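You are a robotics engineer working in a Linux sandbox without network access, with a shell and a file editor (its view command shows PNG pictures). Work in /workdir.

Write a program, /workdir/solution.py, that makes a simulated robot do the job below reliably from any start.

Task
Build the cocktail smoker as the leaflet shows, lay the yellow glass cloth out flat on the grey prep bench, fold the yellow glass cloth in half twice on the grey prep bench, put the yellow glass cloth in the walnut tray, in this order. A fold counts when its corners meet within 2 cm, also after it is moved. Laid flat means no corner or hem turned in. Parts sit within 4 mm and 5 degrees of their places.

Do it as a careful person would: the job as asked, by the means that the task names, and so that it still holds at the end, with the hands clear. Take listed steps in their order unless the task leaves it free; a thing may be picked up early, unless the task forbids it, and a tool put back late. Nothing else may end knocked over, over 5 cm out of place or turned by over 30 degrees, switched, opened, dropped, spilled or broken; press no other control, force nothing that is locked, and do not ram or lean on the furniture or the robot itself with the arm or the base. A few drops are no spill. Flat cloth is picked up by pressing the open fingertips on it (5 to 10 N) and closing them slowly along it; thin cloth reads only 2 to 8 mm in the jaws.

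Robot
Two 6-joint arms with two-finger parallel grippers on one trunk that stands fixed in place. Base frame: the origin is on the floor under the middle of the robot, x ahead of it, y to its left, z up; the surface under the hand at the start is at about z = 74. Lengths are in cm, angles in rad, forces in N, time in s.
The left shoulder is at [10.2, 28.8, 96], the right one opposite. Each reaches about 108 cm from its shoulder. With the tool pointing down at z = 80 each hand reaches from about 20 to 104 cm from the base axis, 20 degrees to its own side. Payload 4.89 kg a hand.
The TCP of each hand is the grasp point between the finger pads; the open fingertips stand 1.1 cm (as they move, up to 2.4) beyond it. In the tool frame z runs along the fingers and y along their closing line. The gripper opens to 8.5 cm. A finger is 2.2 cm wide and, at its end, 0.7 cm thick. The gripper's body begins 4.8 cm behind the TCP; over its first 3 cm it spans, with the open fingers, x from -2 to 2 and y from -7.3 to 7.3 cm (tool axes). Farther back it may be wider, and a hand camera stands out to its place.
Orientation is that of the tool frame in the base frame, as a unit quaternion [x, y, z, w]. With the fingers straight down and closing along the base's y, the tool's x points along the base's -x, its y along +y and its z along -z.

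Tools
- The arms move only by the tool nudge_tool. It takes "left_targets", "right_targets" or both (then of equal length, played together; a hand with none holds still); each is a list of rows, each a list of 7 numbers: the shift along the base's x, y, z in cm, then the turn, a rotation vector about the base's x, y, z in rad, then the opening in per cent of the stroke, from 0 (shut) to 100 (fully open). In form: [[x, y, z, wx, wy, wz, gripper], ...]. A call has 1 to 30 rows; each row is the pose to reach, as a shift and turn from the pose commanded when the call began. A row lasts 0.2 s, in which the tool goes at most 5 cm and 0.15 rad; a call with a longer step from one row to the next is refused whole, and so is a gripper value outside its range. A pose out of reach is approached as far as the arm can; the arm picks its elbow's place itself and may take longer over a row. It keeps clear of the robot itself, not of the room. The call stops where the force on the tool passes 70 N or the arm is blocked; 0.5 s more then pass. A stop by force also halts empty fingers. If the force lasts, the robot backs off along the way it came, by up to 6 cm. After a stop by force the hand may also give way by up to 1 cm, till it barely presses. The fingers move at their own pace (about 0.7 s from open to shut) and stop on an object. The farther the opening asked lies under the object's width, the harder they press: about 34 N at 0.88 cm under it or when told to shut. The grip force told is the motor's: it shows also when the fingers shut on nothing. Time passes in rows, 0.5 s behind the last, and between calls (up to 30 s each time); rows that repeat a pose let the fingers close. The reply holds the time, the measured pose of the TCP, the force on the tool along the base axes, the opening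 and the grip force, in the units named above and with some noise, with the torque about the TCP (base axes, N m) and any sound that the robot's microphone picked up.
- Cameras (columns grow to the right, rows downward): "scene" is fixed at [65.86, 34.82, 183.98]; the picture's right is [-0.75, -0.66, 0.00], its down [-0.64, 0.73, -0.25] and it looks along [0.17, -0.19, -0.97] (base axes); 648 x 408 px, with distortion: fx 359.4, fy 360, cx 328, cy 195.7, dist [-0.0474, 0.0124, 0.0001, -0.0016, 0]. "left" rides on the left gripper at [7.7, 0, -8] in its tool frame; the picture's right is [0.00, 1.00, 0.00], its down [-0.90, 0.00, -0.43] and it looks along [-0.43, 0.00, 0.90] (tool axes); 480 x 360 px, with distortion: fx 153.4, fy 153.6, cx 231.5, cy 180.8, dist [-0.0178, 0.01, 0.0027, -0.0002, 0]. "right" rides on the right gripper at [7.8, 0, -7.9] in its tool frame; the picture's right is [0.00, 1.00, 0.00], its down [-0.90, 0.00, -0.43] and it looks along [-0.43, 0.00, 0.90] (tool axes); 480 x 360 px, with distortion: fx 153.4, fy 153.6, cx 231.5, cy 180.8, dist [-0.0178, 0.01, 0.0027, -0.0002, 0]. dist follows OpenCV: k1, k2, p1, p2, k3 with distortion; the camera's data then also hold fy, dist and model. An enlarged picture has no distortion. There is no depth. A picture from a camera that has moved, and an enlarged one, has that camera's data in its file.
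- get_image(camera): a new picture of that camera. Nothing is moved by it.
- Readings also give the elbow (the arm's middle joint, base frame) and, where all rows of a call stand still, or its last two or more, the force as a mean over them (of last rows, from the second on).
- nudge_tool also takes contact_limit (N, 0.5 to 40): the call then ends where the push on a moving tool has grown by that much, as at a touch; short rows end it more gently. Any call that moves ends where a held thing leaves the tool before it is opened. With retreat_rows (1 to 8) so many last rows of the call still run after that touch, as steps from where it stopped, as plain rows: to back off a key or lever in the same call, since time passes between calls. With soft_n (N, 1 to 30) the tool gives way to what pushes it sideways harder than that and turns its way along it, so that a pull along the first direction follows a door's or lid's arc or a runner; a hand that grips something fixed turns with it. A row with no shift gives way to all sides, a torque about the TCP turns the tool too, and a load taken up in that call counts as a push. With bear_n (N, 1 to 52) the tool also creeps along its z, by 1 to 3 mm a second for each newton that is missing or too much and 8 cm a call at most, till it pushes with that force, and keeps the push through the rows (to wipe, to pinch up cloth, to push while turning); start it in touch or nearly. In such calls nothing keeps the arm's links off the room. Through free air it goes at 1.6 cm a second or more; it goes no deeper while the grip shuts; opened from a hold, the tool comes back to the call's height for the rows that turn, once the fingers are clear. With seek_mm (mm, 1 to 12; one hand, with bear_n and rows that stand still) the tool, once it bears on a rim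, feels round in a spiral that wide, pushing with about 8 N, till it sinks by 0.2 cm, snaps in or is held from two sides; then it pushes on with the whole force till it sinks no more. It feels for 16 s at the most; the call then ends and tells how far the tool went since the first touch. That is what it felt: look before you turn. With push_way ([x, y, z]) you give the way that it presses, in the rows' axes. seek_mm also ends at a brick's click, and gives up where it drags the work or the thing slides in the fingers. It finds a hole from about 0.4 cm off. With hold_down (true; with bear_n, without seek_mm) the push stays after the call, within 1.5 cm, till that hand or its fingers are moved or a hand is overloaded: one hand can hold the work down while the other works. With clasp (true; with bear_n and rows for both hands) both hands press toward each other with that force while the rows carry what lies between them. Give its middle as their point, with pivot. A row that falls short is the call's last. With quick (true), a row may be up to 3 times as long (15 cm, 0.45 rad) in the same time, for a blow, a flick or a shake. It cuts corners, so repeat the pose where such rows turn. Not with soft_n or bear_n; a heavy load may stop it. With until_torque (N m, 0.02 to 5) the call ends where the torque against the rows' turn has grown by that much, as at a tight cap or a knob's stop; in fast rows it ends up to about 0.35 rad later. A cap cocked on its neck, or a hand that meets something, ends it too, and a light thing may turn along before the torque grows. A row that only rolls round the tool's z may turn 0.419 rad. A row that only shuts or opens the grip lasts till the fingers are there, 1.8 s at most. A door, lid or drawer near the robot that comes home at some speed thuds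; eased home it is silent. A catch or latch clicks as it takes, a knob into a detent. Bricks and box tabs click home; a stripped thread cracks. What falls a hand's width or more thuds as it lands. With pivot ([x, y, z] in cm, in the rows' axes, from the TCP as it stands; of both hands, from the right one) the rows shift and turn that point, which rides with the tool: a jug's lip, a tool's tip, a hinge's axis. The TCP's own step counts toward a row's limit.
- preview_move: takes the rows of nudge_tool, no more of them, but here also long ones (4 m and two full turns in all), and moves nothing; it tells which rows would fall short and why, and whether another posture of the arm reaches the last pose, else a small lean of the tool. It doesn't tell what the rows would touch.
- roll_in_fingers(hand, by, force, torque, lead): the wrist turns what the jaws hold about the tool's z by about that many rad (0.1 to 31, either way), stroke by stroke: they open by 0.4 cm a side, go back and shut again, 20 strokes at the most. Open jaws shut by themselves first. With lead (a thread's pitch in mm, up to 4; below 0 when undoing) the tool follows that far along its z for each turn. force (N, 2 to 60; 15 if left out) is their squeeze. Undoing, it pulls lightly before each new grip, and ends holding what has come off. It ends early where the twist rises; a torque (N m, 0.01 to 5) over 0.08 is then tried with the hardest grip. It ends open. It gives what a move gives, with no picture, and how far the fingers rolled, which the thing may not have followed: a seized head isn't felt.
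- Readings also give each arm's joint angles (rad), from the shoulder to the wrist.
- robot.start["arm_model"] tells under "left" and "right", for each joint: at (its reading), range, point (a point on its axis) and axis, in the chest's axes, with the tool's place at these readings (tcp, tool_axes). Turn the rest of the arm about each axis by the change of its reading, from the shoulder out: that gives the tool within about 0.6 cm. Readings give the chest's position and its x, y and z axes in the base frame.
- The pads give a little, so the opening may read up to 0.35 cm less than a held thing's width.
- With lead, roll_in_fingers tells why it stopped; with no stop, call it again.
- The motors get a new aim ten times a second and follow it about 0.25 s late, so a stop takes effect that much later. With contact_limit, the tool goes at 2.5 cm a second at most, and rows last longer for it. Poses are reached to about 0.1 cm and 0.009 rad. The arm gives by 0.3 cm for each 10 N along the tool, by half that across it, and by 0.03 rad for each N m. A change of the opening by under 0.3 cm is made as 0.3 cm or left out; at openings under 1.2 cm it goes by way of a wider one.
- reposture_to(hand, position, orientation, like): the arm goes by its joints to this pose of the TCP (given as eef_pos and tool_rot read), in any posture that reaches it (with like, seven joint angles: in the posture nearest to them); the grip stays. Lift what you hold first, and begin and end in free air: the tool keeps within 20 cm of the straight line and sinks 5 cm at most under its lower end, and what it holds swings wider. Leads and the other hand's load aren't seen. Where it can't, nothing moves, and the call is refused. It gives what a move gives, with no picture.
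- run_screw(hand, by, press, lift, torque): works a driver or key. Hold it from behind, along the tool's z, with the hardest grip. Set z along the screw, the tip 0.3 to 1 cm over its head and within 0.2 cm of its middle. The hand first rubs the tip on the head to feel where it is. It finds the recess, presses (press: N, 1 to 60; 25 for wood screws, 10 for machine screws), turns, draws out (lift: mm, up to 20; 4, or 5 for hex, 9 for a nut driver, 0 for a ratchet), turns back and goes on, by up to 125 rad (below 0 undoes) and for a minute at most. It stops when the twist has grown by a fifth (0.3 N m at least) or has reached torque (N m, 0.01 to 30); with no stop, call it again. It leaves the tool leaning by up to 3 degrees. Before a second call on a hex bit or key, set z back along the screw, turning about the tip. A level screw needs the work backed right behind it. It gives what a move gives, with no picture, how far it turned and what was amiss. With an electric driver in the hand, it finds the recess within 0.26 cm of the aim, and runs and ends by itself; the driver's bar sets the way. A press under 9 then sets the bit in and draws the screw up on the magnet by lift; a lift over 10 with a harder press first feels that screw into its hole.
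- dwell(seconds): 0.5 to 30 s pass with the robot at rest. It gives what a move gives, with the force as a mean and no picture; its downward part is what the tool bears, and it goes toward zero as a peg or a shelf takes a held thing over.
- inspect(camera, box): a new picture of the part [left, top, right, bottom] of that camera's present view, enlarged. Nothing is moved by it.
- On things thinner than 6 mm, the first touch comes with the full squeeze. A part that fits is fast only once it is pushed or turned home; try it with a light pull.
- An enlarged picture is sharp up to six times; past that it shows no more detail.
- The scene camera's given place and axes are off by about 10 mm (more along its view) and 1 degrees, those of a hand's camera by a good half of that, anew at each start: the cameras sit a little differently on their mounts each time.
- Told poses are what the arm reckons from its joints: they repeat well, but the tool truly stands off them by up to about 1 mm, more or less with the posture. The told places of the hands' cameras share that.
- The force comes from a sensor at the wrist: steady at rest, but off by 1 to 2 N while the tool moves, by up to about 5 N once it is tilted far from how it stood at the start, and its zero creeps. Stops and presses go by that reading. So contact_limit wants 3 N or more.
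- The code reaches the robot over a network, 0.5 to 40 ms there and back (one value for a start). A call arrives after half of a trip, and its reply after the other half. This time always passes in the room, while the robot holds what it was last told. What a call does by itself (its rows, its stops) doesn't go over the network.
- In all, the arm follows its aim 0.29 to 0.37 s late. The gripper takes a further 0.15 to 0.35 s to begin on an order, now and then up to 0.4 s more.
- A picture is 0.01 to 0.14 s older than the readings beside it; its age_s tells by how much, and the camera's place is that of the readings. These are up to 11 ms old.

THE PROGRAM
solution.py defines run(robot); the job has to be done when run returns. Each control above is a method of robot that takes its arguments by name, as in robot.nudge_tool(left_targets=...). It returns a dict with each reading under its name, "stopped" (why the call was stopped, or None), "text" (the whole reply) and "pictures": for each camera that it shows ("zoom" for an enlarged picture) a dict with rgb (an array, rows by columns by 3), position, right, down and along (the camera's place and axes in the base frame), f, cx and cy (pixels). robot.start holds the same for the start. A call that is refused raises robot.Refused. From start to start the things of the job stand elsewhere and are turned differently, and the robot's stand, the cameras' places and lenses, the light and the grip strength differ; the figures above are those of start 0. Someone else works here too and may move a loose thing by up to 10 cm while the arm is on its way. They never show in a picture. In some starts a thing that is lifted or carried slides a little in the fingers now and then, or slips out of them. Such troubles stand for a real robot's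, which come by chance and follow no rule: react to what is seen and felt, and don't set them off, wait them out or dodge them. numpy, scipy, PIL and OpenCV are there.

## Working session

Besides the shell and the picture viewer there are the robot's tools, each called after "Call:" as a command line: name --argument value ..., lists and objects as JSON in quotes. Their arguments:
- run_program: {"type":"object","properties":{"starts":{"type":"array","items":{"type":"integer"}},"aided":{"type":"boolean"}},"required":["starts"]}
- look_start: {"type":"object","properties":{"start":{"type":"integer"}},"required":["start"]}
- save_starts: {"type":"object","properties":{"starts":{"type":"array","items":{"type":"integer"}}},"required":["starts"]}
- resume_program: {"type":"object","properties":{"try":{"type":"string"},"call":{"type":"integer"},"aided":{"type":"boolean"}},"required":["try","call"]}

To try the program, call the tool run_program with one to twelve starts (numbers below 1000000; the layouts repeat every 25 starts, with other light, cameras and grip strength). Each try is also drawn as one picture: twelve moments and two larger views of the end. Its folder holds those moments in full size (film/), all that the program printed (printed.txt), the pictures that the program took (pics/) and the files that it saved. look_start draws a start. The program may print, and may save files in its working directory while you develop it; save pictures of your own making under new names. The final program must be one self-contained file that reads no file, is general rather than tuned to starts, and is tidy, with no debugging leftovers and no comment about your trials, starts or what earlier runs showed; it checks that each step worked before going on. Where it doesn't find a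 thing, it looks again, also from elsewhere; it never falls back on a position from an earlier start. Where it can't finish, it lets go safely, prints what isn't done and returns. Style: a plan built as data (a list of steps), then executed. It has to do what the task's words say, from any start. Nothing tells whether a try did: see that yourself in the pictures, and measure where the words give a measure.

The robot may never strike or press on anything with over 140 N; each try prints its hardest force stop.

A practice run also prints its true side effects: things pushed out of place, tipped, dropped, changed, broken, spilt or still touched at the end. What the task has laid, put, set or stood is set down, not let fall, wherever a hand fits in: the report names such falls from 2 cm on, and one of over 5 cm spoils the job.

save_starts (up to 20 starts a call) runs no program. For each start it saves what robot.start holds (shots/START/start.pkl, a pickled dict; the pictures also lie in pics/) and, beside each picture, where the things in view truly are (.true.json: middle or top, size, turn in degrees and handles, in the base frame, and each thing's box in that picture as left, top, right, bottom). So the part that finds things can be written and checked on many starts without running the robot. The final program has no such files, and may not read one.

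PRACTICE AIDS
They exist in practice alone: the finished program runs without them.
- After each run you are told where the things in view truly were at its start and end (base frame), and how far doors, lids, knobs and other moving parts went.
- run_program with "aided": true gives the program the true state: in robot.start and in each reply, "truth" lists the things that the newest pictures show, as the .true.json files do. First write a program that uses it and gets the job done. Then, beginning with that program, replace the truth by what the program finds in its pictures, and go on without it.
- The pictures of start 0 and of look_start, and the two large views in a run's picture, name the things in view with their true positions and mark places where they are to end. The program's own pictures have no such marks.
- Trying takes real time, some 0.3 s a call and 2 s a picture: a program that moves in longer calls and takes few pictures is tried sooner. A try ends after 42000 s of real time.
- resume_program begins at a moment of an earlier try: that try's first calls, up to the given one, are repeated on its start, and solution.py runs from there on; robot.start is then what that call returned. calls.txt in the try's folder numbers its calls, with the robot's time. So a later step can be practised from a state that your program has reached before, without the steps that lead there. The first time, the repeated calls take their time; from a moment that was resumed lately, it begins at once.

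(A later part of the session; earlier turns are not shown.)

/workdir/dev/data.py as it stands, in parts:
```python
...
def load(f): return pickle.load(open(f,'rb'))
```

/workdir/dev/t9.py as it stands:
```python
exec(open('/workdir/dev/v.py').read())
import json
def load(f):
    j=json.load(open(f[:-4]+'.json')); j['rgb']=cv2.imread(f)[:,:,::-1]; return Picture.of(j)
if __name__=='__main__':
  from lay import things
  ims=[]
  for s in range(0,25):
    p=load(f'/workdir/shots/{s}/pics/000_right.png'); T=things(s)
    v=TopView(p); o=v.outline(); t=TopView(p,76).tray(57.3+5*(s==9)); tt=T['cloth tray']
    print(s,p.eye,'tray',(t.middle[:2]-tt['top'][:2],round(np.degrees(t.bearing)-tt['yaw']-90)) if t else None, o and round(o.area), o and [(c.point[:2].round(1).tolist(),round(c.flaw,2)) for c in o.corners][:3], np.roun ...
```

```bash
cd /workdir && python3 - <<'E'
import json,glob
for s in range(25):
    f=glob.glob(f'shots/{s}/pics/*scene*.true.json')[0]
    t={x['name']:x for x in json.load(open(f))['things']}
    b=t.get('grey prep bench')
    print(s,b and (b['top'],b['size'],b['yaw'],round(b['top'][1]+b['size'][0]/2,1),round(b['top'][1]-b['size'][0]/2,1)),t['serving slate']['centre'] if 'serving slate' in t else None, t['small rocks glass']['centre'] if 'small rocks glass' in t else None)
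E
cut -c1-250 runs/094_start2401/log.txt | sed -n 8,40p; cat dev/w3.py; cat dev/sum.sh
```

```text
0 ([96.8, 2.3, 74.0], [184.0, 79.0], -90.0, 94.3, -89.7) [67.6, 31.7, 75.1] [90.2, 48.8, 77.8]
1 ([96.8, 12.3, 74.0], [184.0, 79.0], -90.0, 104.3, -79.7) [66.4, 44.3, 75.1] [85.7, 58.8, 77.8]
2 ([96.8, 12.3, 74.0], [184.0, 79.0], -90.0, 104.3, -79.7) [64.6, 37.2, 75.1] [96.2, 48.8, 78.3]
3 ([96.8, 2.3, 74.0], [184.0, 79.0], -90.0, 94.3, -89.7) [65.5, 27.3, 75.1] [96.6, 39.6, 78.4]
4 ([96.8, 2.3, 74.0], [184.0, 79.0], -90.0, 94.3, -89.7) [65.4, 30.4, 75.1] [93.4, 38.5, 78.7]
5 ([96.8, 12.3, 74.0], [184.0, 79.0], -90.0, 104.3, -79.7) [66.8, 45.9, 75.1] [88.9, 48.5, 78.7]
6 ([96.8, 2.3, 74.0], [184.0, 79.0], -90.0, 94.3, -89.7) [65.1, 29.4, 75.1] [94.0, 46.1, 78.4]
7 ([96.8, 17.3, 74.0], [184.0, 79.0], -90.0, 109.3, -74.7) [66.4, 44.5, 75.1] [89.0, 63.5, 77.8]
8 ([96.8, 7.3, 74.0], [184.0, 79.0], -90.0, 99.3, -84.7) [66.8, 35.5, 75.1] [95.2, 54.0, 77.8]
9 ([101.8, 17.3, 74.0], [184.0, 79.0], -90.0, 109.3, -74.7) [71.8, 42.8, 75.1] [94.7, 63.1, 77.8]
10 ([96.8, 17.3, 74.0], [184.0, 79.0], -90.0, 109.3, -74.7) [67.2, 53.3, 75.1] [86.1, 63.8, 77.8]
11 ([96.8, 22.3, 74.0], [184.0, 79.0], -90.0, 114.3, -69.7) [66.9, 54.8, 75.1] [93.5, 63.1, 78.7]
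12 ([96.8, 2.3, 74.0], [184.0, 79.0], -90.0, 94.3, -89.7) [66.5, 29.5, 75.1] [97.3, 46.6, 77.8]
13 ([96.8, 17.3, 74.0], [184.0, 79.0], -90.0, 109.3, -74.7) [68.5, 44.1, 75.1] [91.9, 58.7, 78.7]
14 ([96.8, 12.3, 74.0], [184.0, 79.0], -90.0, 104.3, -79.7) [67.8, 35.7, 75.1] [96.2, 59.2, 77.8]
15 ([96.8, 7.3, 74.0], [184.0, 79.0], -90.0, 99.3, -84.7) [67.3, 31.6, 75.1] [93.8, 53.9, 77.8]
16 ([96.8, 22.3, 74.0], [184.0, 79.0], -90.0, 114.3, -69.7) [68.1, 55.5, 75.1] [93.2, 62.0, 78.6]
17 ([96.8, 2.3, 74.0], [184.0, 79.0], -90.0, 94.3, -89.7) [65.4, 36.7, 75.1] [88.7, 44.4, 78.7]
18 ([96.8, 12.3, 74.0], [184.0, 79.0], -90.0, 104.3, -79.7) [67.0, 40.6, 75.1] [95.5, 54.9, 78.4]
19 ([96.8, 2.3, 74.0], [184.0, 79.0], -90.0, 94.3, -89.7) [66.2, 24.9, 75.1] [95.0, 42.2, 78.6]
20 ([96.8, 2.3, 74.0], [184.0, 79.0], -90.0, 94.3, -89.7) [65.7, 37.0, 75.1] [95.0, 39.7, 78.7]
21 ([96.8, 2.3, 74.0], [184.0, 79.0], -90.0, 94.3, -89.7) [66.9, 30.9, 75.1] [94.8, 44.9, 78.6]
22 ([96.8, 2.3, 74.0], [184.0, 79.0], -90.0, 94.3, -89.7) [65.7, 30.8, 75.1] [91.0, 47.7, 77.8]
23 ([96.8, 7.3, 74.0], [184.0, 79.0], -90.0, 99.3, -84.7) [65.5, 30.3, 75.1] [86.2, 53.5, 77.8]
24 ([96.8, 12.3, 74.0], [184.0, 79.0], -90.0, 104.3, -79.7) [68.5, 41.9, 75.1] [95.5, 47.8, 78.7]
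[ 270 #78] PICK lid True
[ 292 #88] ADDED lid
[ 292 #88] SMOKER [0.1 0.  4.1]/0 [0.1 0.  9.1]/0 [ 0.1  0.1 11. ]/0 [ 0.1  0.1 12.2]/0
[ 298 #90] look area 363 box [81.63 10.77] 0.50 [20.27 17.8 ] m3.32 [([70.1, 4.1], 2.5), ([94.9, 12.0], 3.5), ([75.8, 0.0], 4.0)] TRUE ([[84.1, 0.0, 74.1], [72.7, 7.9, 74.4], [70.1, 4.4, 74.4], [95.0, 12.2, 74.1]], 0.34)
[ 298 #90] PLACE 56.849999999999916 [-4.75 35.15] [79.1 12.4 74. ]
[ 302 #92] look area 365 box [81.52 10.62] 0.53 [20.14 17.92] m3.09 [([70.1, 4.0], 2.1), ([75.7, -0.0], 3.6), ([94.9, 12.0], 3.6)] TRUE ([[84.1, 0.0, 74.1], [72.7, 7.9, 74.4], [70.1, 4.4, 74.4], [95.0, 12.2, 74.1]], 0.34)
[ 323 #97] PINCH right 0.31 c1@6.6 [76.33  2.23 78.93]
[ 327 #98] PUTDOWN {'left': 8.52, 'right': 0.36}
[ 345 #104] HEAP 1
[ 350 #106] look area 287 box [83.12 11.05] -0.69 [19.   16.34] m4.74 [([94.4, 13.5], 4.8)] TRUE ([[84.8, 14.4, 74.1], [72.5, 10.6, 74.1], [89.2, 11.4, 74.6], [91.9, 4.8, 74.1]], 0.27)
[ 350 #106] AREA 287
[ 354 #107] PINCH right 9.9
[ 354 #107] RAISE spread Rumpled('the cloth slipped or lost its shape')
[ 354 #107] PUTDOWN {'left': 8.52, 'right': 8.52}
[ 363 #111] look area 287 box [83.08 11.02] -0.65 [19.18 16.14] m4.86 [([94.4, 13.4], 4.8)] TRUE ([[84.8, 14.4, 74.1], [72.5, 10.6, 74.1], [89.2, 11.4, 74.6], [91.9, 4.8, 74.1]], 0.27)
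[ 363 #111] AREA 287
[ 366 #112] PINCH right 9.9
[ 366 #112] RAISE spread Rumpled('the cloth slipped or lost its shape')
[ 366 #112] PUTDOWN {'left': 8.52, 'right': 8.52}
[ 375 #116] look area 288 box [83.11 11.01] -0.67 [19.13 16.27] m4.78 [([94.4, 13.5], 4.9)] TRUE ([[84.8, 14.4, 74.1], [72.5, 10.6, 74.1], [89.2, 11.4, 74.6], [91.9, 4.8, 74.1]], 0.27)
[ 375 #116] AREA 288
[ 379 #117] PINCH right 9.9
[ 379 #117] RAISE spread Rumpled('the cloth slipped or lost its shape')
[ 379 #117] PUTDOWN {'left': 8.52, 'right': 8.52}
[ 388 #121] look area 287 box [83.12 11.04] -0.67 [19.12 16.19] m4.79 [([94.4, 13.5], 5.1)] TRUE ([[84.8, 14.4, 74.1], [72.5, 10.6, 74.1], [89.2, 11.4, 74.6], [91.9, 4.8, 74.1]], 0.27)
[ 388 #121] AREA 287
[ 392 #122] PINCH right 9.9
[ 392 #122] RAISE spread Rumpled('the cloth slipped or lost its shape')
[ 392 #122] PUTDOWN {'left': 8.52, 'right': 8.52}
[ 401 #126] look area 287 box [83.1  11.01] -0.68 [19.06 16.33] m4.76 [([94.3, 13.6], 5.2)] TRUE ([[84.8, 14.4, 74.1], [72.5, 10.6, 74.1], [89.2, 11.4, 74.6], [91.9, 4.8, 74.1]], 0.27)
[ 401 #126] AREA 287
[ 404 #127] PINCH right 9.9
[ 404 #127] RAISE spread Rumpled('the cloth slipped or lost its shape')
exec(open('/workdir/dev/w1.py').read().split("\nif __name__")[0])
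import os
ims=[]; only=sys.argv[2]
for d in sys.argv[3:]:
    d='/workdir/runs/'+d; L=open(d+'/log.txt').read().split('\n')
    I=[i for i,l in enumerate(L) if '] look' in l][1:]; fs=cloth_pics(d)
    for i,f in zip(I,fs):
        prev=[l for l in L[:i] if re.search('SPREAD|FAN|TRAIL|PUTDOWN|SHOVE|HEAP',l)][-1].split('] ')[1].split()[0] if i>I[0] else 'START'
        if not re.search(only,prev): continue
        p=load(f); im,px=top(p,*eval(os.environ.get("B","54,104,-22,34,5")))
        C=np.array(eval(re.search(r'TRUE \((\[\[.*\]\])',L[i])[1]))
        for k,c in enumerate(C): cv2.putText(im,str(k),px(p.on_level(p.pixels(c),74.2)+vec(1,-0.8,0)),0,0.45,(255,0,0),1)
        cv2.putText(im,f'{d[-4:]} {f[-12:-9]} {prev}',(2,12),0,0.45,(0,255,0),1); ims.append(im)
sheet(ims,6,sys.argv[1])
#!/bin/bash
for r in /workdir/runs/$1_*; do echo "== ${r##*/}"; grep -E "\] +(FAN|TAUT|TRAIL|CORNERS|HEAP|SOLVED|ARMGAP|STACKGAP|STOP|SOUND|RAISE|PLACE|PINCH|SPREAD|AREA|PUTDOWN|TURNED|SHOVE|FLAT|TRAY|FACES|FOLD|STOWED|SMOKER)|Error" $r/log.txt | sed -E 's/^\[ *([0-9]*) #[0-9]*\] *//; s/  +/ /g; s/\[ /[/g; s/^SLIDE.*/sl/; s/Rumpled.*//; s/^PUTDOWN.*/PD/; s/^(PINCH) (.)[a-z]* ([0-9.]+) *(c[0-9.@]*)?.*/p\2\3\4/' | cut -c1-${2:-100} | tr '\n' ';' ; echo; done
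```

```bash
cd /workdir && python3 - <<'E'
from PIL import Image
import glob
ims=[Image.open(glob.glob(f'shots/{s}/pics/*left.png')[0]).convert('RGB').resize((320,240)) for s in range(20)]
M=Image.new('RGB',(1600,960))
for i,m in enumerate(ims): M.paste(m,(i%5*320,i//5*240))
M.save('view/lefts.png')
E
```

```text
(no output)
```

View /workdir/view/lefts.png

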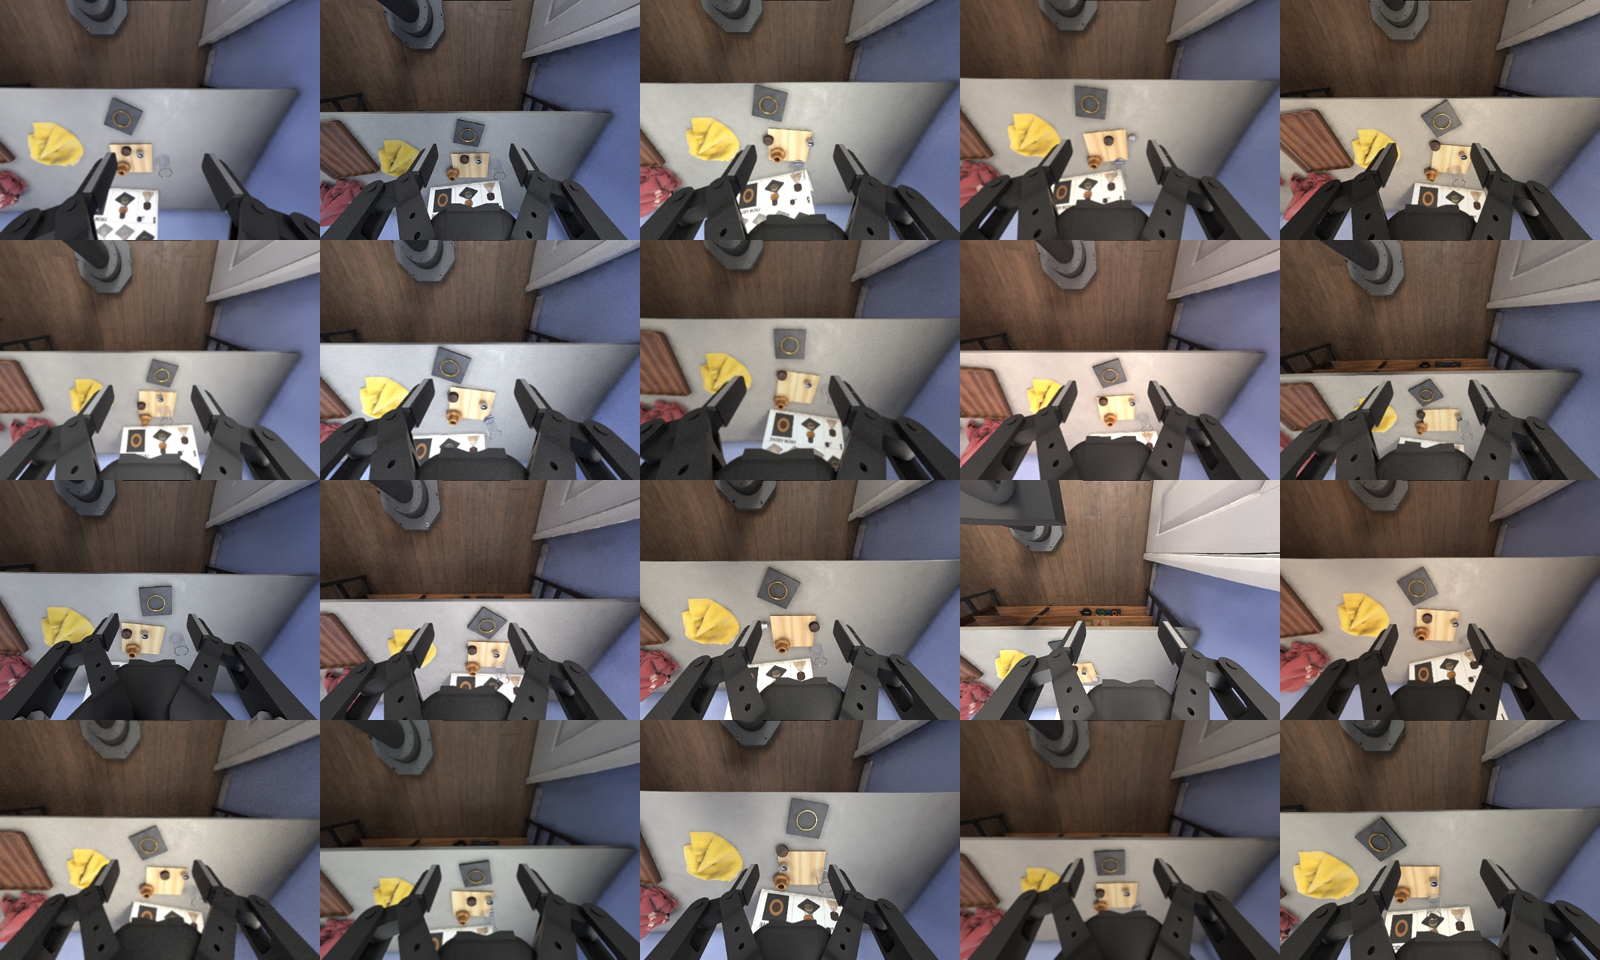

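```bash
cd /workdir && grep -l -E "blocked|passed its limit" runs/0[6-9]*/log.txt | while read f; do echo "$f $(grep -c -E 'blocked|passed its limit' $f) $(grep -m1 -E 'blocked|passed its limit' $f | cut -c1-130)"; done; echo; cat runs/0[6-9]*/log.txt | grep STOP | sed -E 's/.*STOP stopped in row [0-9]+ //; s/[0-9.]+ N/x N/' | cut -c1-90 | sort | uniq -c; ls runs/094_start2417/pics | head -40 | tr '\n' ' '; cat dev/w1.py
```

```text
runs/078_start10/log.txt 5 [ 229 #67]    STOP stopped in row 1 (left hand): the force on the tool passed its limit at 489 N (the readings are from after the 
runs/094_start2417/log.txt 25 [ 127 #22]    STOP stopped in row 11 (left hand): the arm was blocked (forearm on something outside); the commanded pose is now th

     18 (left hand): the arm was blocked (forearm on something outside); the commanded pose is now
     12 (left hand): the force on the tool passed its limit at x N (the readings are from after th
     25 (left hand): the held thing left the tool; the commanded pose is now the measured one
      4 (right hand): the held thing left the tool; the commanded pose is now the measured one
000_left.json 000_left.png 000_right.json 000_right.png 000_scene.json 000_scene.png 001_left.json 001_left.png 002_right.json 002_right.png 006_zoom.json 006_zoom.png 007_zoom.json 007_zoom.png 008_zoom.json 008_zoom.png 009_zoom.json 009_zoom.png 010_zoom.json 010_zoom.png 011_zoom.json 011_zoom.png 012_left.json 012_left.png 014_zoom.json 014_zoom.png 015_zoom.json 015_zoom.png 016_zoom.json 016_zoom.png 017_zoom.json 017_zoom.png 018_zoom.json 018_zoom.png 019_zoom.json 019_zoom.png 020_left.json 020_left.png 023_zoom.json 023_zoom.png exec(open('/workdir/dev/t9.py').read().split("if __name__")[0])
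import glob,re,sys
def cloth_pics(d):
    fs=sorted(glob.glob(d+'/pics/*.png'))
    i=max(i for i,f in enumerate(fs) if f.endswith('_left.png'))
    return [f for f in fs[i+1:] if 'zoom' in f]
def comps(v):
    out=[]; steps=np.arange(0.5,3.6,v.CELL)
    for point,sides,crooked in v.outline.bends():
        patch=point+steps[:,None,None]*sides[0]+steps[:,None]*sides[1]
        faded=np.median(v.dye[v.cloth])-v.values(v.dye,patch).min()
        out.append((point,bearing(sum(sides)),np.array((abs(angle_between(*sides)-np.pi/2)/0.45,crooked/0.06,v.values(v.light,patch).std()/0.03,faded/0.25))))
    return sorted(out,key=lambda c:c[2].sum())
def top(p,x0,x1,y0,y1,s=8):
    g=np.dstack([*np.meshgrid(np.arange(x0,x1,1/s),np.arange(y0,y1,1/s),indexing='ij')]); g=np.dstack([g,np.full(g.shape[:2],74.2)])
    return np.ascontiguousarray(sample(p.rgb,p.pixels(g))),(lambda q:(int((q[1]-y0)*s),int((q[0]-x0)*s)))
def sheet(ims,n,f):
    h=max(i.shape[0] for i in ims); w=max(i.shape[1] for i in ims)
    ims=[np.pad(i,((0,h-i.shape[0]),(0,w-i.shape[1]),(0,0))) for i in ims]
    while len(ims)%n: ims.append(0*ims[0])
    cv2.imwrite(f,np.vstack([np.hstack(ims[i:i+n]) for i in range(0,len(ims),n)])[:,:,::-1])
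if __name__=='__main__':
  ims=[]
  for d in sorted(glob.glob('/workdir/runs/09[012]_*')+glob.glob('/workdir/runs/087_*')):
    if not glob.glob(d+'/pics/*_left.png') or len(cloth_pics(d))<2: continue
    f=cloth_pics(d)[1]; p=load(f); v=TopView(p); my=p.eye[1]-2
    im,px=top(p,64,98,round(my)-34,round(my)+10,6)
    tcp=vec(79.1,my-30-0.7,92.3); s=''
    for pt,inw,fl in comps(v)[:3]:
        line=tcp-pt; astray=abs(abs(wrap(inw-bearing(line)))-np.pi/4)
        doubt=fl.sum()+4*max(0,astray-.35)+.2*max(0,27-norm(line))
        if pt[1]<tcp[1]+10: continue
        cv2.circle(im,px(pt),3,(255,0,0),1); cv2.putText(im,f'{doubt:.1f}',px(pt),0,0.4,(0,0,255),1)
        s+=f' | dy{pt[1]-tcp[1]:.1f} {fl.round(1)} a{astray:.2f} L{norm(line):.0f} D{doubt:.1f}'
    print(d[-4:],s); cv2.putText(im,d[-4:],(2,12),0,0.45,(0,255,0),1); ims.append(im)
  sheet(ims,6,'/tmp/c.png')
```

```bash
cd /workdir && cut -c1-220 runs/078_start10/log.txt | head -40; ls -d runs/*_start10 runs/*_start*10 runs/*_start*35 runs/*_start*60 runs/*_start*85 2>/dev/null | sort -u | tr '\n' ' '; diff <(sed -n '/def place/,/def set_aside/p' runs/078_start10/solution.py) <(sed -n '/def place/,/def set_aside/p' src/e_smoker.py)
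```

```text
[  70 #10] fit     glass        [86.07 63.86 77.67] t0 s0.72 err [-0.03  0.06 -0.13] tilt 0 235.06
[  70 #10] plan_grasp (array([86.1, 63.9, 79.6]), 0.0, 0.0)
[  75 #12] stays glass True
[  78 #13] feel 0.04
[  78 #13] stays glass True
[  81 #15] pick True 5.63
[  81 #15] plan_setting (array([69.9, 31.4, 79.6]), 0.0, -0.0)
[  89 #17] feel 0.34
[  99 #22] fit     glass        [69.86 31.47 77.67] t0 s0.69 err [-0.04  0.07 -0.13] tilt 0 204.5
[  99 #22] plan_grasp (array([69. , 31.5, 80.1]), 0.0, -0.62)
[ 105 #24] stays glass True
[ 108 #25] feel 0.05
[ 108 #25] stays glass True
[ 112 #27] pick True 5.63
[ 112 #27] plan_setting (array([69.9, 29.1, 77.7]), -1.57, 0.95)
[ 119 #29] feel 0.37
[ 128 #33] TOPPLED glass [69.6, 31.4, 76.9] 89 -175.0
[ 136 #35] fit     glass        [86.01 61.28 78.4 ] t152 s0.01 err [16.41 29.88  1.5 ] tilt 89 -472.17
[ 177 #39] fit     glass        [69.56 31.57 76.8 ] t90 s0.67 err [-0.04  0.17 -0.1 ] tilt 89 179.53
[ 177 #39] plan_grasp (array([69.4, 33.1, 77.4]), -1.45, -0.44)
[ 184 #41] stays glass True
[ 186 #42] feel 0.04
[ 186 #42] stays glass True
[ 190 #44] pick True 5.71
[ 190 #44] plan_setting (array([66.7, 53. , 80.7]), -2.49, 1.12)
[ 200 #48] feel 0.97
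[ 201 #49] plan_setting (array([66.7, 53. , 80.7]), -2.49, 1.12)
[ 208 #53] feel 1.01
[ 210 #54] plan_setting (array([66.7, 53. , 80.7]), -2.48, 1.12)
[ 216 #58] feel 0.97
[ 218 #59] plan_setting (array([67.1, 52.8, 80.7]), -1.69, 1.12)
[ 225 #64] feel 8.0
[ 229 #67]    STOP stopped in row 1 (left hand): the force on the tool passed its limit at 489 N (the readings are from after the stop); the commanded pose is now the me
[ 231 #68]    STOP stopped in row 1 (left hand): the force on the tool passed its limit at 550 N (the readings are from after the stop); the commanded pose is now the me
[ 232 #69]    STOP stopped in row 1 (left hand): the force on the tool passed its limit at 245 N (the readings are from after the stop); the commanded pose is now the me
[ 234 #70]    STOP stopped in row 3 (left hand): the force on the tool passed its limit at 309 N (the readings are from after the stop); the commanded pose is now the me
[ 236 #71]    STOP stopped in row 3 (left hand): the force on the tool passed its limit at 226 N (the readings are from after the stop); the commanded pose is now the me
[ 285 #76] Traceback (most recent call last):
  File "solution.py", line 1701, in run
    sm.add(f); log('ADDED',f.part.name)
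runs/021_start110 runs/024_start210 runs/028_start10 runs/049_start10 runs/052_start10 runs/055_start10 runs/056_start10 runs/057_start10 runs/058_start10 runs/074_start1010 runs/078_start10 runs/079_start10 runs/080_start10 runs/081_start1010 runs/082_start10 runs/083_start10 runs/083_start35 runs/086_start2010 runs/090_start2210 runs/091_start3010 runs/093_start2310 runs/094_start2410 3c3
<         Tells whether the grip is one with which that can be done."""
---
>         Tells whether that can be done with the part as it sits in the fingers."""
5,6c5,6
<         mouth = base.height - fitting.seat
<         for attempt in range(4):
---
>         mouth, sure = base.height - fitting.seat, False
>         for _ in range(4):
13,539c13
<             if upright and not self.stays(base):
<                 self.locate(base)
<                 continue
<             arms.move(LEFT, aim.moved((mouth + 2.5) * UP), aim.moved((mouth + 1.2) * UP), pace=2, rest=2)
<             if not self.holds(grip):
<                 return True
<             arms.move(LEFT, aim.moved((mouth + 0.8) * UP), rest=2)
<             short = arms.feel(LEFT, aim.moved(-0.4 * UP), 0.2) - 0.4
<             if short < 0.6 * mouth or attempt == 3:
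<                 break
<             arms.move(LEFT, aim.moved((mouth + 2.5) * UP), pace=1)
<         self.poses[part] = Pose(self.seat_of(fitting), UP)
<         self.let_go(grip.width + 1.6)
<         return True
< 
<     def lay_aside(self, part, grip, held):
<         """Lays a part that can't be turned upright with this grip on its side, to be taken anew."""
<         arms, middle = self.arms, bare_place(self.first_pictures[0]) + part.radius * UP
<         aim = self.plan_setting(part, held, middle, np.pi / 2)
<         if aim is None:
<             raise Trouble(f"the {part.name} can't be turned over")
<         if self.carry(part, grip, held, aim.moved(2 * UP)):
<             arms.feel(LEFT, aim.moved(-0.4 * UP), 0.3)
<             axis = aim.axes @ held.axis
<             self.poses[part] = Pose(middle - part.height / 2 * axis, axis)
<             self.let_go(min(STROKE, grip.width + 1.6))
< 
<     def put_back(self):
<         """Sets a part that is still in the hand down where it was taken."""
<         arms = self.arms
<         if arms.grip[LEFT] == 0 and arms.opening[LEFT] > 2:
<             arms.travel(LEFT, self.taken_at.moved(2 * UP), self.clear_height(), pace=3)
<             arms.feel(LEFT, self.taken_at.moved(-0.4 * UP), 0.3)
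<             self.let_go(min(STROKE, arms.opening[LEFT] + 1.6))
< 
<     def is_seated(self, fitting, pose):
<         offset = pose.foot - self.seat_of(fitting)
<         return norm(offset[:2]) < 0.35 and abs(offset[2]) < 0.3 and pose.tilt < 0.07
< 
<     def add(self, fitting):
<         """Puts a part on its base, and again till it is seen to sit there."""
<         part, pose = fitting.part, None
<         for _ in range(9):
<             last, pose = pose, self.locate(part)
<             if self.is_seated(fitting, pose):
<                 return
<             grip = fitting.foot_grip if pose.tilt > 2.4 else fitting.grip
<             held = self.pick(part, grip, pose, sure=last is not None and norm(pose.foot - last.foot) < 0.4)
<             if held and not (grip is fitting.grip and self.place(fitting, held)):
<                 self.lay_aside(part, grip, held)
<             self.arms.jaws(STROKE, LEFT)
<         raise Trouble(f"the {part.name} doesn't sit on the {fitting.base.name}")
< 
< 
< # ---------------------------------------------------------------- seeing the cloth and the tray
< 
< CLOTH = vec(39.5, 27.3)
< TRAY, TRAY_SEEN_AT = vec(31.0, 25.0), BENCH + 2
< QUADRANTS = np.array([(1, 1), (-1, 1), (-1, -1), (1, -1)])
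< 
< 
< @dataclass(frozen=True)
< class Box:
<     """A rectangle on the bench; its long side, size[0], runs along its bearing."""
<     middle: np.ndarray
<     bearing: float
<     size: np.ndarray
< 
<     @property
<     def axes(self):
<         return np.array([heading(self.bearing), heading(self.bearing + np.pi / 2)])
< 
<     @property
<     def corners(self):
<         return self.middle + QUADRANTS * self.size / 2 @ self.axes
< 
<     def excess(self, points):
<         """How far points lie outside the rectangle; below zero inside it."""
<         return (np.abs((points - self.middle) @ self.axes.T) - self.size / 2).max(-1)
< 
< 
< @dataclass(frozen=True)
< class Corner:
<     """A corner of an outline, the bearing into the cloth there, and how unlike a hemmed corner it is."""
<     point: np.ndarray
<     inward: float
<     flaw: float
< 
< 
< @dataclass(frozen=True)
< class Outline:
<     """The cloth's outline from above, as evenly spaced points in anticlockwise order."""
<     rim: np.ndarray
<     SPACING = 0.1
< 
<     @staticmethod
<     def through(points):
<         points = ndimage.gaussian_filter1d(points, 1.0, axis=0, mode="wrap")
<         points = np.vstack([points, points[:1]])
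<         run = np.concatenate([[0], np.cumsum(norm(np.diff(points, axis=0)))])
<         steps = np.arange(0, run[-1], Outline.SPACING)
<         outline = Outline(np.column_stack([np.interp(steps, run, values) for values in points.T]))
<         return outline if outline.area > 0 else Outline(outline.rim[::-1])
< 
<     @cached_property
<     def area(self):
<         return np.cross(self.rim, np.roll(self.rim, -1, 0))[:, 2].sum() / 2
< 
<     @cached_property
<     def box(self):
<         """The rectangle along which most of the outline runs."""
<         steps = np.roll(self.rim, -10, 0) - np.roll(self.rim, 10, 0)
<         outward = bearing(steps.T) - np.pi / 2
<         angle = np.angle(np.exp(4j * outward).sum()) / 4
<         sides = np.round((outward - angle) / (np.pi / 2)) % 4
<         normals = [heading(angle + side * np.pi / 2) for side in range(4)]
<         reach = vec(*(np.median(self.rim[sides == side] @ normal) for side, normal in enumerate(normals)))
<         size = reach[:2] + reach[2:]
<         return Box(reach @ normals / 2 + BENCH * UP, wrap(angle + np.pi / 2 * size.argmax(), np.pi), np.sort(size)[::-1])
< 
<     @cached_property
<     def misfit(self):
<         """How far the outline strays from its box at the most, or stays away from a corner of it."""
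<         return max(np.abs(self.box.excess(self.rim)).max(), norm(self.box.corners[:, None] - self.rim).min(1).max())
< 
<     def bends(self):
<         """For each sharp bend: where its straightened sides meet, their directions, and how crooked they are."""
<         count = len(self.rim)
<         back, on = (np.roll(self.rim, steps, 0) - self.rim for steps in (25, -25))
<         angles = np.arctan2(np.cross(on, back)[:, 2], (on * back).sum(1)) % (2 * np.pi)
<         for i in np.flatnonzero((angles == ndimage.minimum_filter1d(angles, 30, mode="wrap")) & (angles < 2.3)):
<             runs = [self.rim[(i + sign * np.arange(5, 33)) % count] for sign in (-1, 1)]
<             middles = [run.mean(0) for run in runs]
<             sides = [unit(np.linspace(-1, 1, len(run)) @ run) for run in runs]
<             crooked = max(np.cross(run, side)[:, 2].std() for run, side in zip(runs, sides))
<             sine = np.cross(*sides)[2]
<             if sine < -0.5:
<                 yield middles[0] + sides[0] * np.cross(middles[1] - middles[0], sides[1])[2] / sine, sides, crooked
< 
< 
< class TopView:
<     """A picture redrawn as a map of one level over the bench."""
<     CELL = 0.15
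<     X, Y = np.arange(48, 112, CELL), np.arange(-70, 70, CELL)
< 
<     def __init__(self, picture, z=BENCH + 0.2):
<         self.grid = np.dstack([*np.meshgrid(self.X, self.Y, indexing="ij"), np.full((len(self.X), len(self.Y)), z)])
<         self.seen = picture.shows(self.grid)
<         self.light, self.red, self.yellow = np.moveaxis(sample(picture.shades, picture.pixels(self.grid)), 2, 0)
<         self.dye = self.yellow - 1.3 * self.red
<         self.dye -= np.percentile(self.dye[self.seen], 45)
<         self.cloth = (self.dye > 0.2) & self.seen
< 
<     def values(self, shade, points):
<         return sample(shade, (points[..., [1, 0]] - vec(self.Y[0], self.X[0])) / self.CELL)
< 
<     @cached_property
<     def corners(self):
<         """The outline's bends, those first that look most like a hemmed corner which lies flat and free."""
<         corners, steps = [], np.arange(0.5, 3.6, self.CELL)
<         for point, sides, crooked in self.outline.bends() if self.outline else ():
<             patch = point + steps[:, None, None] * sides[0] + steps[:, None] * sides[1]
<             faded = np.median(self.dye[self.cloth]) - self.values(self.dye, patch).min()
<             flaws = (abs(angle_between(*sides) - np.pi / 2) / 0.45, crooked / 0.06,
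<                      self.values(self.light, patch).std() / 0.03, faded / 0.25)
<             corners.append(Corner(point, bearing(sum(sides)), sum(flaws)))
<         return sorted(corners, key=lambda corner: corner.flaw)
< 
<     @cached_property
<     def outline(self):
<         """The outline of the largest yellow patch, if there is one of some size."""
<         contours = cv2.findContours(self.cloth.astype(np.uint8), cv2.RETR_EXTERNAL, cv2.CHAIN_APPROX_NONE)[0]
<         columns, rows = max(contours, key=cv2.contourArea, default=np.zeros((1, 1, 2), int))[:, 0].T
<         outline = Outline.through(at_height(self.grid[0, 0], BENCH) + self.CELL * np.column_stack([rows, columns, 0 * rows]))
<         return outline if len(rows) > 200 and outline.area > 60 else None
< 
<     def far_end(self, guess, width):
<         """The middle of the far end of a piece so wide, and the piece's bearing, if that end lies near a guess."""
<         rim = self.outline.rim - guess if self.outline else np.zeros((0, 3))
<         end = rim[(np.abs(rim[:, 1]) < 0.3 * width) & (np.abs(rim[:, 0]) < 5)]
<         if len(end) * Outline.SPACING < 0.5 * width:
<             return None
<         slope, x = np.polyfit(end[:, 1], end[:, 0], 1)
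<         side = rim[(np.abs(rim[:, 1] - width / 2) < 4) & (np.abs(rim[:, 0] - x + 4.5) < 2.5)]
<         if len(side) * Outline.SPACING < 3:
<             return None
<         y = np.median(side[:, 1] + slope * (side[:, 0] - x)) - width / 2
<         return guess + vec(x + slope * y, y, 0), -slope
< 
<     def free_strip(self, y):
<         """The bench's near edge, and the span of y round that one in which nothing but the cloth lies."""
<         red, yellow = (shade - np.median(shade[self.seen & ~self.cloth]) for shade in (self.red, self.yellow))
<         wooden = (red > 0.07) & (yellow < 2.5 * red) & self.seen
<         taken = ndimage.binary_opening(wooden & ~ndimage.binary_dilation(self.cloth, iterations=12), iterations=2)
<         band = np.abs(self.Y - y) < 12
<         floor = taken[:, band].sum(1) > 0.5 * self.seen[:, band].sum(1)
<         edge = self.X[floor & (self.X < 70)].max(initial=55)
<         blocked = self.Y[taken[(self.X > edge + 3) & (self.X < edge + CLOTH[0] + 3)].sum(0) > 6]
<         return edge, blocked[blocked < y].max(initial=y - 25), blocked[blocked > y].min(initial=y + 25)
< 
<     def tray(self, edge):
<         """The tray's box, if a walnut patch of its size shows beyond the bench's near edge; the cloth may hide some."""
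<         step, on_bench = 2, self.seen & (self.X > edge + 0.5)[:, None]
<         bare = on_bench & ~self.cloth & (self.light > np.percentile(self.light[on_bench & ~self.cloth], 65))
<         red, yellow = (shade - np.median(shade[bare]) for shade in (self.red, self.yellow))
<         walnut = (red > 0.09) & (red < 0.55) & (yellow > 0) & (yellow < red + 0.1)
<         walnut = np.where(ndimage.binary_dilation(self.cloth, iterations=3), 0.7, walnut) * on_bench
<         walnut = walnut[::step, ::step].astype(np.float32)
<         offsets = np.dstack([*np.mgrid[-80:81, -80:81], np.zeros((161, 161))]) * step * self.CELL
<         fits = []
<         for angle in np.radians(np.arange(-90, 90, 3)):
<             outside = Box(0, angle, TRAY).excess(offsets)
<             on, off = np.clip(-outside, 0, 1), np.clip(outside, 0, 1) * (outside < 2.5)
<             response = cv2.filter2D(walnut, -1, on / on.sum() - off / off.sum(), borderType=cv2.BORDER_CONSTANT)
<             fits.append((response.max(), angle, self.grid[::step, ::step].reshape(-1, 3)[response.argmax()]))
<         likeness, angle, middle = max(fits, key=lambda entry: entry[0])
<         return Box(at_height(middle, BENCH), angle, TRAY) if likeness > 0.55 else None
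< 
< # ---------------------------------------------------------------- handling the cloth
< truncated lines 271-632 >
... 
<     def draw_over_edge(self, bar):
<         """Hangs the cloth, held by a short hem, before the bench and draws it up over the edge, which strokes it flat."""
<         y = self.lane
<         way = [bar.at(vec(self.edge + ahead, y, BENCH + height), roll) for ahead, height, roll in DRAWING_WAY]
<         self.carry([bar.at(vec(self.edge + 5, y, BENCH + 20), 0.5), *way], pace=3)
<         self.let_go({hand: vec(1, 0, 0) for hand in HANDS}, 2.5)
<         length, rest = finger_length(STROKE), vec(15, 0, 0)
<         end = within_reach(LEFT, Aim(vec(self.edge + 35, y, BENCH + length)), length, 0.3, level_jaws=True)
<         self.drag(LEFT, end.moved(-rest), STROKE, [(rest, 0)], 4)
< 
<     def turn_over(self):
<         self.draw_over_edge(self.take_near_end(FIRST_FOLD)[1])
<         self.look()
<         return self.draw_in()
< 
<     def lay_flat(self):
<         """Spreads the cloth and turns it over twice, till it is a whole rectangle."""
<         for _ in range(10):
<             try:
<                 self.look()
<                 if self.draw_in().area < 0.8 * CLOTH.prod():
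<                     self.spread()
<                     continue
<                 self.turn_over()
<                 outline = self.turn_over()
<                 if outline.misfit < 1 and outline.area > 0.98 * CLOTH.prod():
<                     return
<             except Rumpled:
<                 self.put_down()
<         raise Trouble("the cloth doesn't lie flat")
< 
<     # Folding
< 
<     def take_near_end(self, fold):
<         """Brings the piece's near end over the edge and takes it at both sides; gives its box and the hands' bar."""
<         for spin in (fold.spin, 0, 0):
<             box = self.bring_to_edge(fold.size, 0, HEM_OVERHANG, self.lane, spin, fold.lead)
<             bar = Bar(vec(self.edge - EDGE_GAP, box.corners[1:3, 1].mean(), BENCH + 0.1), np.pi / 2,
<                       box.size[1] - 2 * FACE_INSET, vec(-np.pi, 0), fold.splay, np.full(2, FACE_PITCH))
<             if self.take_by_faces(bar.aims(), HEM_OVERHANG):
<                 self.carry([bar.at(bar.middle + 2.5 * UP, 1.0)])
<                 return box, bar
<             self.look(self.edge + 10)
<         raise Rumpled
< 
<     def fold(self, fold):
<         """Lifts the near end, which draws the far one within reach, and turns it over onto that."""
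<         box, bar = self.take_near_end(fold)
<         half = fold.size[0] / 2
<         depth = bar.middle[0] - box.corners[1:3, 0].mean()
<         flap = half - depth
<         crease = vec(self.edge + 23.4 - half, bar.middle[1], BENCH)
<         way = [bar.at(crease + flap * vec(ahead, 0, height), roll) for ahead, height, roll in LIFTING_WAY]
<         self.carry(way, pace=1.8)
<         length = self.stretch(replace(way[-1], length=bar.length + 2.4), 0.12, 3) - 0.1
<         guess = crease + vec(half, 0, 0)
<         far = TopView(self.arms.close_up(LEFT, guess, 20)).far_end(guess, box.size[1])
<         if not far:
<             raise Rumpled
<         onward = heading(far[1])
<         crease = far[0] - half * onward + fold.allowance
<         bar = replace(bar, bearing=bar.bearing + far[1] + box.bearing, length=length)
<         way = [bar.at(crease + flap * (ahead * onward + height * UP), roll) for ahead, height, roll in fold.arc]
<         self.carry([*way, bar.at(crease + flap * onward + 1.7 * UP, -0.45)], pace=1.5)
<         self.let_go({hand: onward for hand in HANDS}, 2.5)
<         self.inspect_piece(vec(fold.size[1], half), 1.8)
< 
<     # Putting away
< 
<     def take_open_corner(self):
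<         """Turns the packet's four loose corners over the edge and takes them; gives the tips' place."""
<         slant = bearing(PACKET)
<         for spin in (-np.pi / 2 - slant, 0, 0):
<             box = self.bring_to_edge(PACKET, -slant, CORNER_OVERHANG, self.free_y(0, 14), spin)
<             tip = vec(self.edge - EDGE_GAP, min(box.corners, key=lambda corner: corner[0])[1], BENCH + 0.1)
<             self.park(LEFT)
<             if self.take_by_faces({RIGHT: pitched(RIGHT, tip, 0, FACE_PITCH)}, CORNER_OVERHANG):
<                 return tip
<             self.look(self.edge + 10)
<         raise Rumpled
< 
<     def put_away(self):
<         """Lifts the packet by its loose corners and trails it along its diagonal into the tray."""
<         arms, hang = self.arms, norm(PACKET) - CORNER_OVERHANG
<         tray = self.find_tray()
<         tip = self.take_open_corner()
<         self.carry([{RIGHT: pitched(RIGHT, tip + vec(ahead, 0, height), 0, pitch)}
<                     for ahead, height, pitch in ((0, 3, 1), (5, 12, 0.5), (12, hang + 7, 0))])
<         self.carry([{RIGHT: pitched(RIGHT, tray.middle + vec(6, -6, hang + 7), 0, 0)}], pace=2.5)
<         tray = TopView(arms.plain(RIGHT), TRAY_SEEN_AT).tray(self.edge) or tray
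<         toward = tray.bearing + bearing(PACKET)
<         end = tray.middle + (norm(PACKET) / 2 - hang) * heading(toward) + 0.6 * UP
<         way = [{RIGHT: pitched(RIGHT, end + behind * heading(toward) + height * UP, toward, pitch)}
<                for behind, height, pitch in ((hang + 7, hang + 6, 0), (hang + 7, hang + 2.5, 0), (hang - 2, hang - 2, 0),
<                                              (hang / 2 - 1, hang / 2 - 0.5, 0.3), (0, 1.5, 0.55))]
<         self.carry(way, pace=1.5)
<         self.let_go({RIGHT: -heading(toward)}, 2.5)
<         outline = self.view_from(RIGHT, *tray.middle[:2], BENCH + 1).outline
<         if not outline or tray.excess(outline.rim).max() > 0 or np.abs(outline.box.size - PACKET - 0.5).max() > 2:
<             raise Rumpled
< 
< 
< # ---------------------------------------------------------------- the plan
< 
< @dataclass(frozen=True)
< class Step:
<     """A step of the job. Where the cloth gets rumpled in it, the job goes on from the step named by back_to."""
<     name: str
<     action: Callable
<     arguments: tuple = ()
<     back_to: str = ""
< 
< 
< def make_plan(smoker, cloth):
<     flat = "lay the cloth out flat"
<     glass, top, cup, lid = FITTINGS
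<     return [
<         Step("take the right hand out of the way", cloth.park, (RIGHT,)),
<         Step("find the smoker's parts", smoker.survey),
<         Step("stand the glass in the slate's ring", smoker.add, (glass,)),
<         Step("set the oak top on the glass", smoker.add, (top,)),
<         Step("put the burner cup in the oak top", smoker.add, (cup,)),
<         Step("put the lid on the burner cup", smoker.add, (lid,)),
<         Step("find room for the cloth", cloth.choose_place),
<         Step(flat, cloth.lay_flat),
<         Step("fold the cloth in half", cloth.fold, (FIRST_FOLD,), back_to=flat),
<         Step("fold the cloth in half again", cloth.fold, (SECOND_FOLD,), back_to=flat),
<         Step("put the cloth in the tray", cloth.put_away, back_to=flat),
<     ]
< 
< 
< def run(robot):
<     arms = Arms(robot)
<     smoker = Smoker(arms)
<     cloth = Cloth(arms, smoker)
<     plan = make_plan(smoker, cloth)
<     names = [step.name for step in plan]
<     done, fresh_starts = 0, 3
<     while done < len(plan):
<         step = plan[done]
<         try:
<             step.action(*step.arguments)
<             done += 1
<         except (Trouble, robot.Refused) as trouble:
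<             print(f"Couldn't {step.name}: {trouble}.")
<             if not (free_hands(robot, smoker, cloth) and isinstance(trouble, Rumpled) and step.back_to and fresh_starts):
<                 print("Not done:", "; ".join(names[done:]))
<                 return
<             done, fresh_starts = names.index(step.back_to), fresh_starts - 1
<     free_hands(robot, smoker, cloth)
<     print("The job is done.")
< 
< 
< def free_hands(robot, smoker, cloth):
<     """Sets down what is held and takes both hands clear; tells whether that worked."""
<     try:
<         smoker.put_back()
<         cloth.put_down()
---
>         arms.move(LEFT, aim.moved((mouth + 2.5) * UP), aim.moved((mouth + 1.2) * UP), pace=2, rest=2)
>         if self.holds(grip):
>             arms.move(LEFT, aim.moved((mouth + 0.8) * UP), rest=2)
>             short = arms.feel(LEFT, aim.moved(-0.4 * UP), 0.2) - 0.4
>             # A part that has slid along upright fingers still finds its seat; along slanted ones it misses it
>             if not upright and not -0.3 < short < 0.85 * mouth:
>                 return False
>             self.poses[part] = Pose(self.seat_of(fitting), UP)
>             self.let_go(grip.width + 1.6)
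751,753d27
<     except (Trouble, robot.Refused) as trouble:
<         print(f"Couldn't clear the hands: {trouble}.")
<         return False
755,864c29
< 
< import time, traceback, pickle
< np.set_printoptions(precision=2, suppress=True, linewidth=170)
< class Spy:
<     def __init__(s, robot):
<         s.robot=robot; s.start=robot.start; s.Refused=robot.Refused; s.truth={}; s.t0=time.time(); s.time=0; s.n=0; s.last=None; s.see(robot.start)
<         s.log=open('log.txt','w')
<     def see(s,r):
<         for x in r.get('truth') or []: s.truth[x['name']]=x
<         s.time=r.get('time',s.time); s.last=r
<         return r
<     def __getattr__(s,name):
<         def f(**kw):
<             r=s.see(getattr(s.robot,name)(**kw))
<             if name not in('get_image','inspect','preview_move'): s.n+=1
<             if r.get('stopped') and 'as much as was asked' not in r['stopped']: log('   STOP',r['stopped'][:150])
<             if 'sound' in r or 'thud' in r.get('text',''): log('   SOUND',[l for l in r['text'].split('\n') if 'sound' in l or 'thud' in l])
<             return r
<         return f
< SPY=None
< def log(*a): print(f"[{SPY.time:4.0f} #{SPY.n}]",*a,file=SPY.log,flush=True)
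< TRUE={'glass':'small rocks glass','oak top':'oak smoker top','burner cup':'steel burner cup','lid':'dark smoker lid',"slate's ring":'serving slate'}
< def note(tag,part,pose,*more):
<     x=SPY.truth.get(TRUE[part.name]); m=pose.at(part.height/2)
<     t=f" err {m-np.array(x['centre'])} tilt {x['tilt']}" if x and tag!='lowered' else ''
<     log(f"{tag:8s}{part.name:12s} {m} t{np.degrees(pose.tilt):.0f} s{pose.support:.2f}{t}",*[np.round(v,2) for v in more])
< FITS=FITTINGS
< def stack_errors():
<     t=SPY.truth; b=np.array(t['serving slate']['centre'])
<     return ' '.join(f"{np.array(t[TRUE[f.part.name]]['centre'])-b}/{t[TRUE[f.part.name]]['tilt']}" for f in FITS)
< import os
< START=int(os.getcwd().split('start')[-1]); NPIC=[0]
< def corners_true():
<     c=SPY.truth['yellow glass cloth']; return np.array(c['own_corners']),c['lies_open']
< def gaps():
<     C,_=corners_true(); return [round(float(norm(C[i]-C[j])),1) for i,j in ((0,1),(2,3),(0,3),(1,2),(0,2),(1,3))]
< def trace(tag,*a):
<     if tag in('pinched','lifted','turned','laid','eased','packet'):
<         SPY.get_image(camera='scene'); C,o=corners_true(); a=(*a,C.tolist(),o)
<     log(tag,*[np.round(x,2) if isinstance(x,(float,np.ndarray)) else x for x in a])
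< def show(v):
<     o=v.outline
<     C,op=corners_true()
<     if o is None: return log('no outline')
<     log(f'look area {o.area:.0f} box {o.box.middle[:2]} {o.box.bearing:.2f} {o.box.size}',[(c.point[:2].round(1).tolist(),round(float(c.flaw),2)) for c in v.corners[:4]],'TRUE',C.tolist(),op,gaps())
< 
< import json
< P=json.load(open('/workdir/dev/par.json'))
< RNG=np.random.default_rng(START)
< DATA=[]
< _bf=best_fit
< def best_fit(part,pictures,guesses,floor=0.0):
<     r=_bf(part,pictures,guesses,floor)
<     if len(pictures)==2 and pictures[0].f>600 and part is not RING:
<         DATA.append((part.name,[(p.rgb,p.eye,p.axes,p.f,p.centre) for p in pictures],guesses[0].foot,guesses[0].axis,floor,dict(SPY.truth.get(TRUE[part.name],{}))))
<         pickle.dump(DATA,open('data.pkl','wb')); note('fit',part,r,r.evidence)
<     return r
< def wrapm(name,tell):
<     f=getattr(Smoker,name)
<     def g(s,*a,**k):
<         r=f(s,*a,**k); log(name,*tell(s,r,*a,**k)); return r
<     setattr(Smoker,name,g)
< def A(a): return None if a is None else (a.tcp.round(1),round(float(a.yaw),2),round(float(np.asarray(a.lean)@heading(a.yaw+np.pi/2)),2))
< wrapm('plan_grasp',lambda s,r,p,g,pose:(A(r),))
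< wrapm('plan_setting',lambda s,r,*a:(A(r),))
< wrapm('pick',lambda s,r,*a,**k:(r is not None,s.arms.opening[LEFT]))
< wrapm('stays',lambda s,r,p:(p.name,r))
< _feel=Arms.feel
< def feel(s,*a,**k):
<     r=_feel(s,*a,**k); log('feel',round(r,2)); return r
< Arms.feel=feel
< def flipped(part,grip,pose): return Grip(grip.width,part.height-grip.height,grip.depth),Pose(pose.at(part.height),-pose.axis)
< def topple(sm,f,inverted):
<     part,arms=f.part,sm.arms
<     first=sm.locate(part)
<     spot=bare_place(sm.first_pictures[0])+vec(*RNG.uniform(-2,2,2),0)
<     if part is GLASS:
<         held=sm.pick(part,f.grip,first,False); aim=sm.plan_setting(part,held,spot+part.height/2*UP,0); sm.carry(part,f.grip,held,aim.moved(2*UP)); arms.feel(LEFT,aim.moved(-0.4*UP),0.3)
<         sm.poses[part]=Pose(spot,UP); sm.let_go(7.5)
<     for stage in range(1+inverted):
<         for _ in range(3):
<             pose=sm.locate(part) if stage or _ or part is GLASS else first
<             grip,pose=flipped(part,replace(f.foot_grip,depth=0.3) if stage or part is TOP else replace(f.grip,depth=0.4),pose)
<             held=sm.pick(part,grip,pose,_>0)
<             if held: break
<         if stage: aim=sm.plan_setting(part,held,spot+part.height/2*UP,0)
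<         else:
<             aim=sm.plan_setting(part,held,spot+part.radius*UP,np.pi/2)
<             for _ in range(50*(not inverted)):
<                 yaw=RNG.uniform(-2.6,2.6); a=Aim(spot+part.radius*UP,yaw,(aim.lean@heading(aim.yaw+np.pi/2))*heading(yaw+np.pi/2)); a=a.moved(-a.axes@held.at(part.height/2))
<                 if sm.clearance(a,HAND_BODY,part)>1.5 and spare_reach(LEFT,a.moved(5*UP))>2: aim=a; break
<         if not sm.carry(part,grip,held,aim.moved(2*UP)): log('slipped'); break
<         arms.feel(LEFT,aim.moved(-0.4*UP),0.3)
<         ax=-aim.axes@held.axis; mid=aim.point(held.at(part.height/2))
<         sm.poses[part]=Pose(mid-part.height/2*ax,ax); sm.let_go(min(STROKE,grip.width+1.6))
<     sm.poses[part]=first
<     arms.travel(LEFT,OVERVIEWS[0]); SPY.get_image(camera='left'); t=SPY.truth[TRUE[part.name]]; log('TOPPLED',part.name,t['centre'],t['tilt'],t['yaw'])
< def run(robot):
<     global SPY
<     robot=SPY=Spy(robot)
<     try:
<         arms=Arms(robot); sm=Smoker(arms); arms.travel(RIGHT,PARKED[RIGHT]); sm.survey()
<         todo=P['topple'][str(START)]
<         for k,f in enumerate(FITTINGS):
<             if todo[k]!='-':
<                 try: topple(sm,f,todo[k]=='i')
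<                 except Exception as e: log('TOPPLE FAILED',repr(e)); sm.put_back()
<             sm.add(f); log('ADDED',f.part.name)
<         SPY.get_image(camera='scene'); log('SMOKER',stack_errors())
<     except Exception as e: print('TROUBLE',repr(e)); log(traceback.format_exc())
---
>     def set_aside(self, part, grip, held):
```

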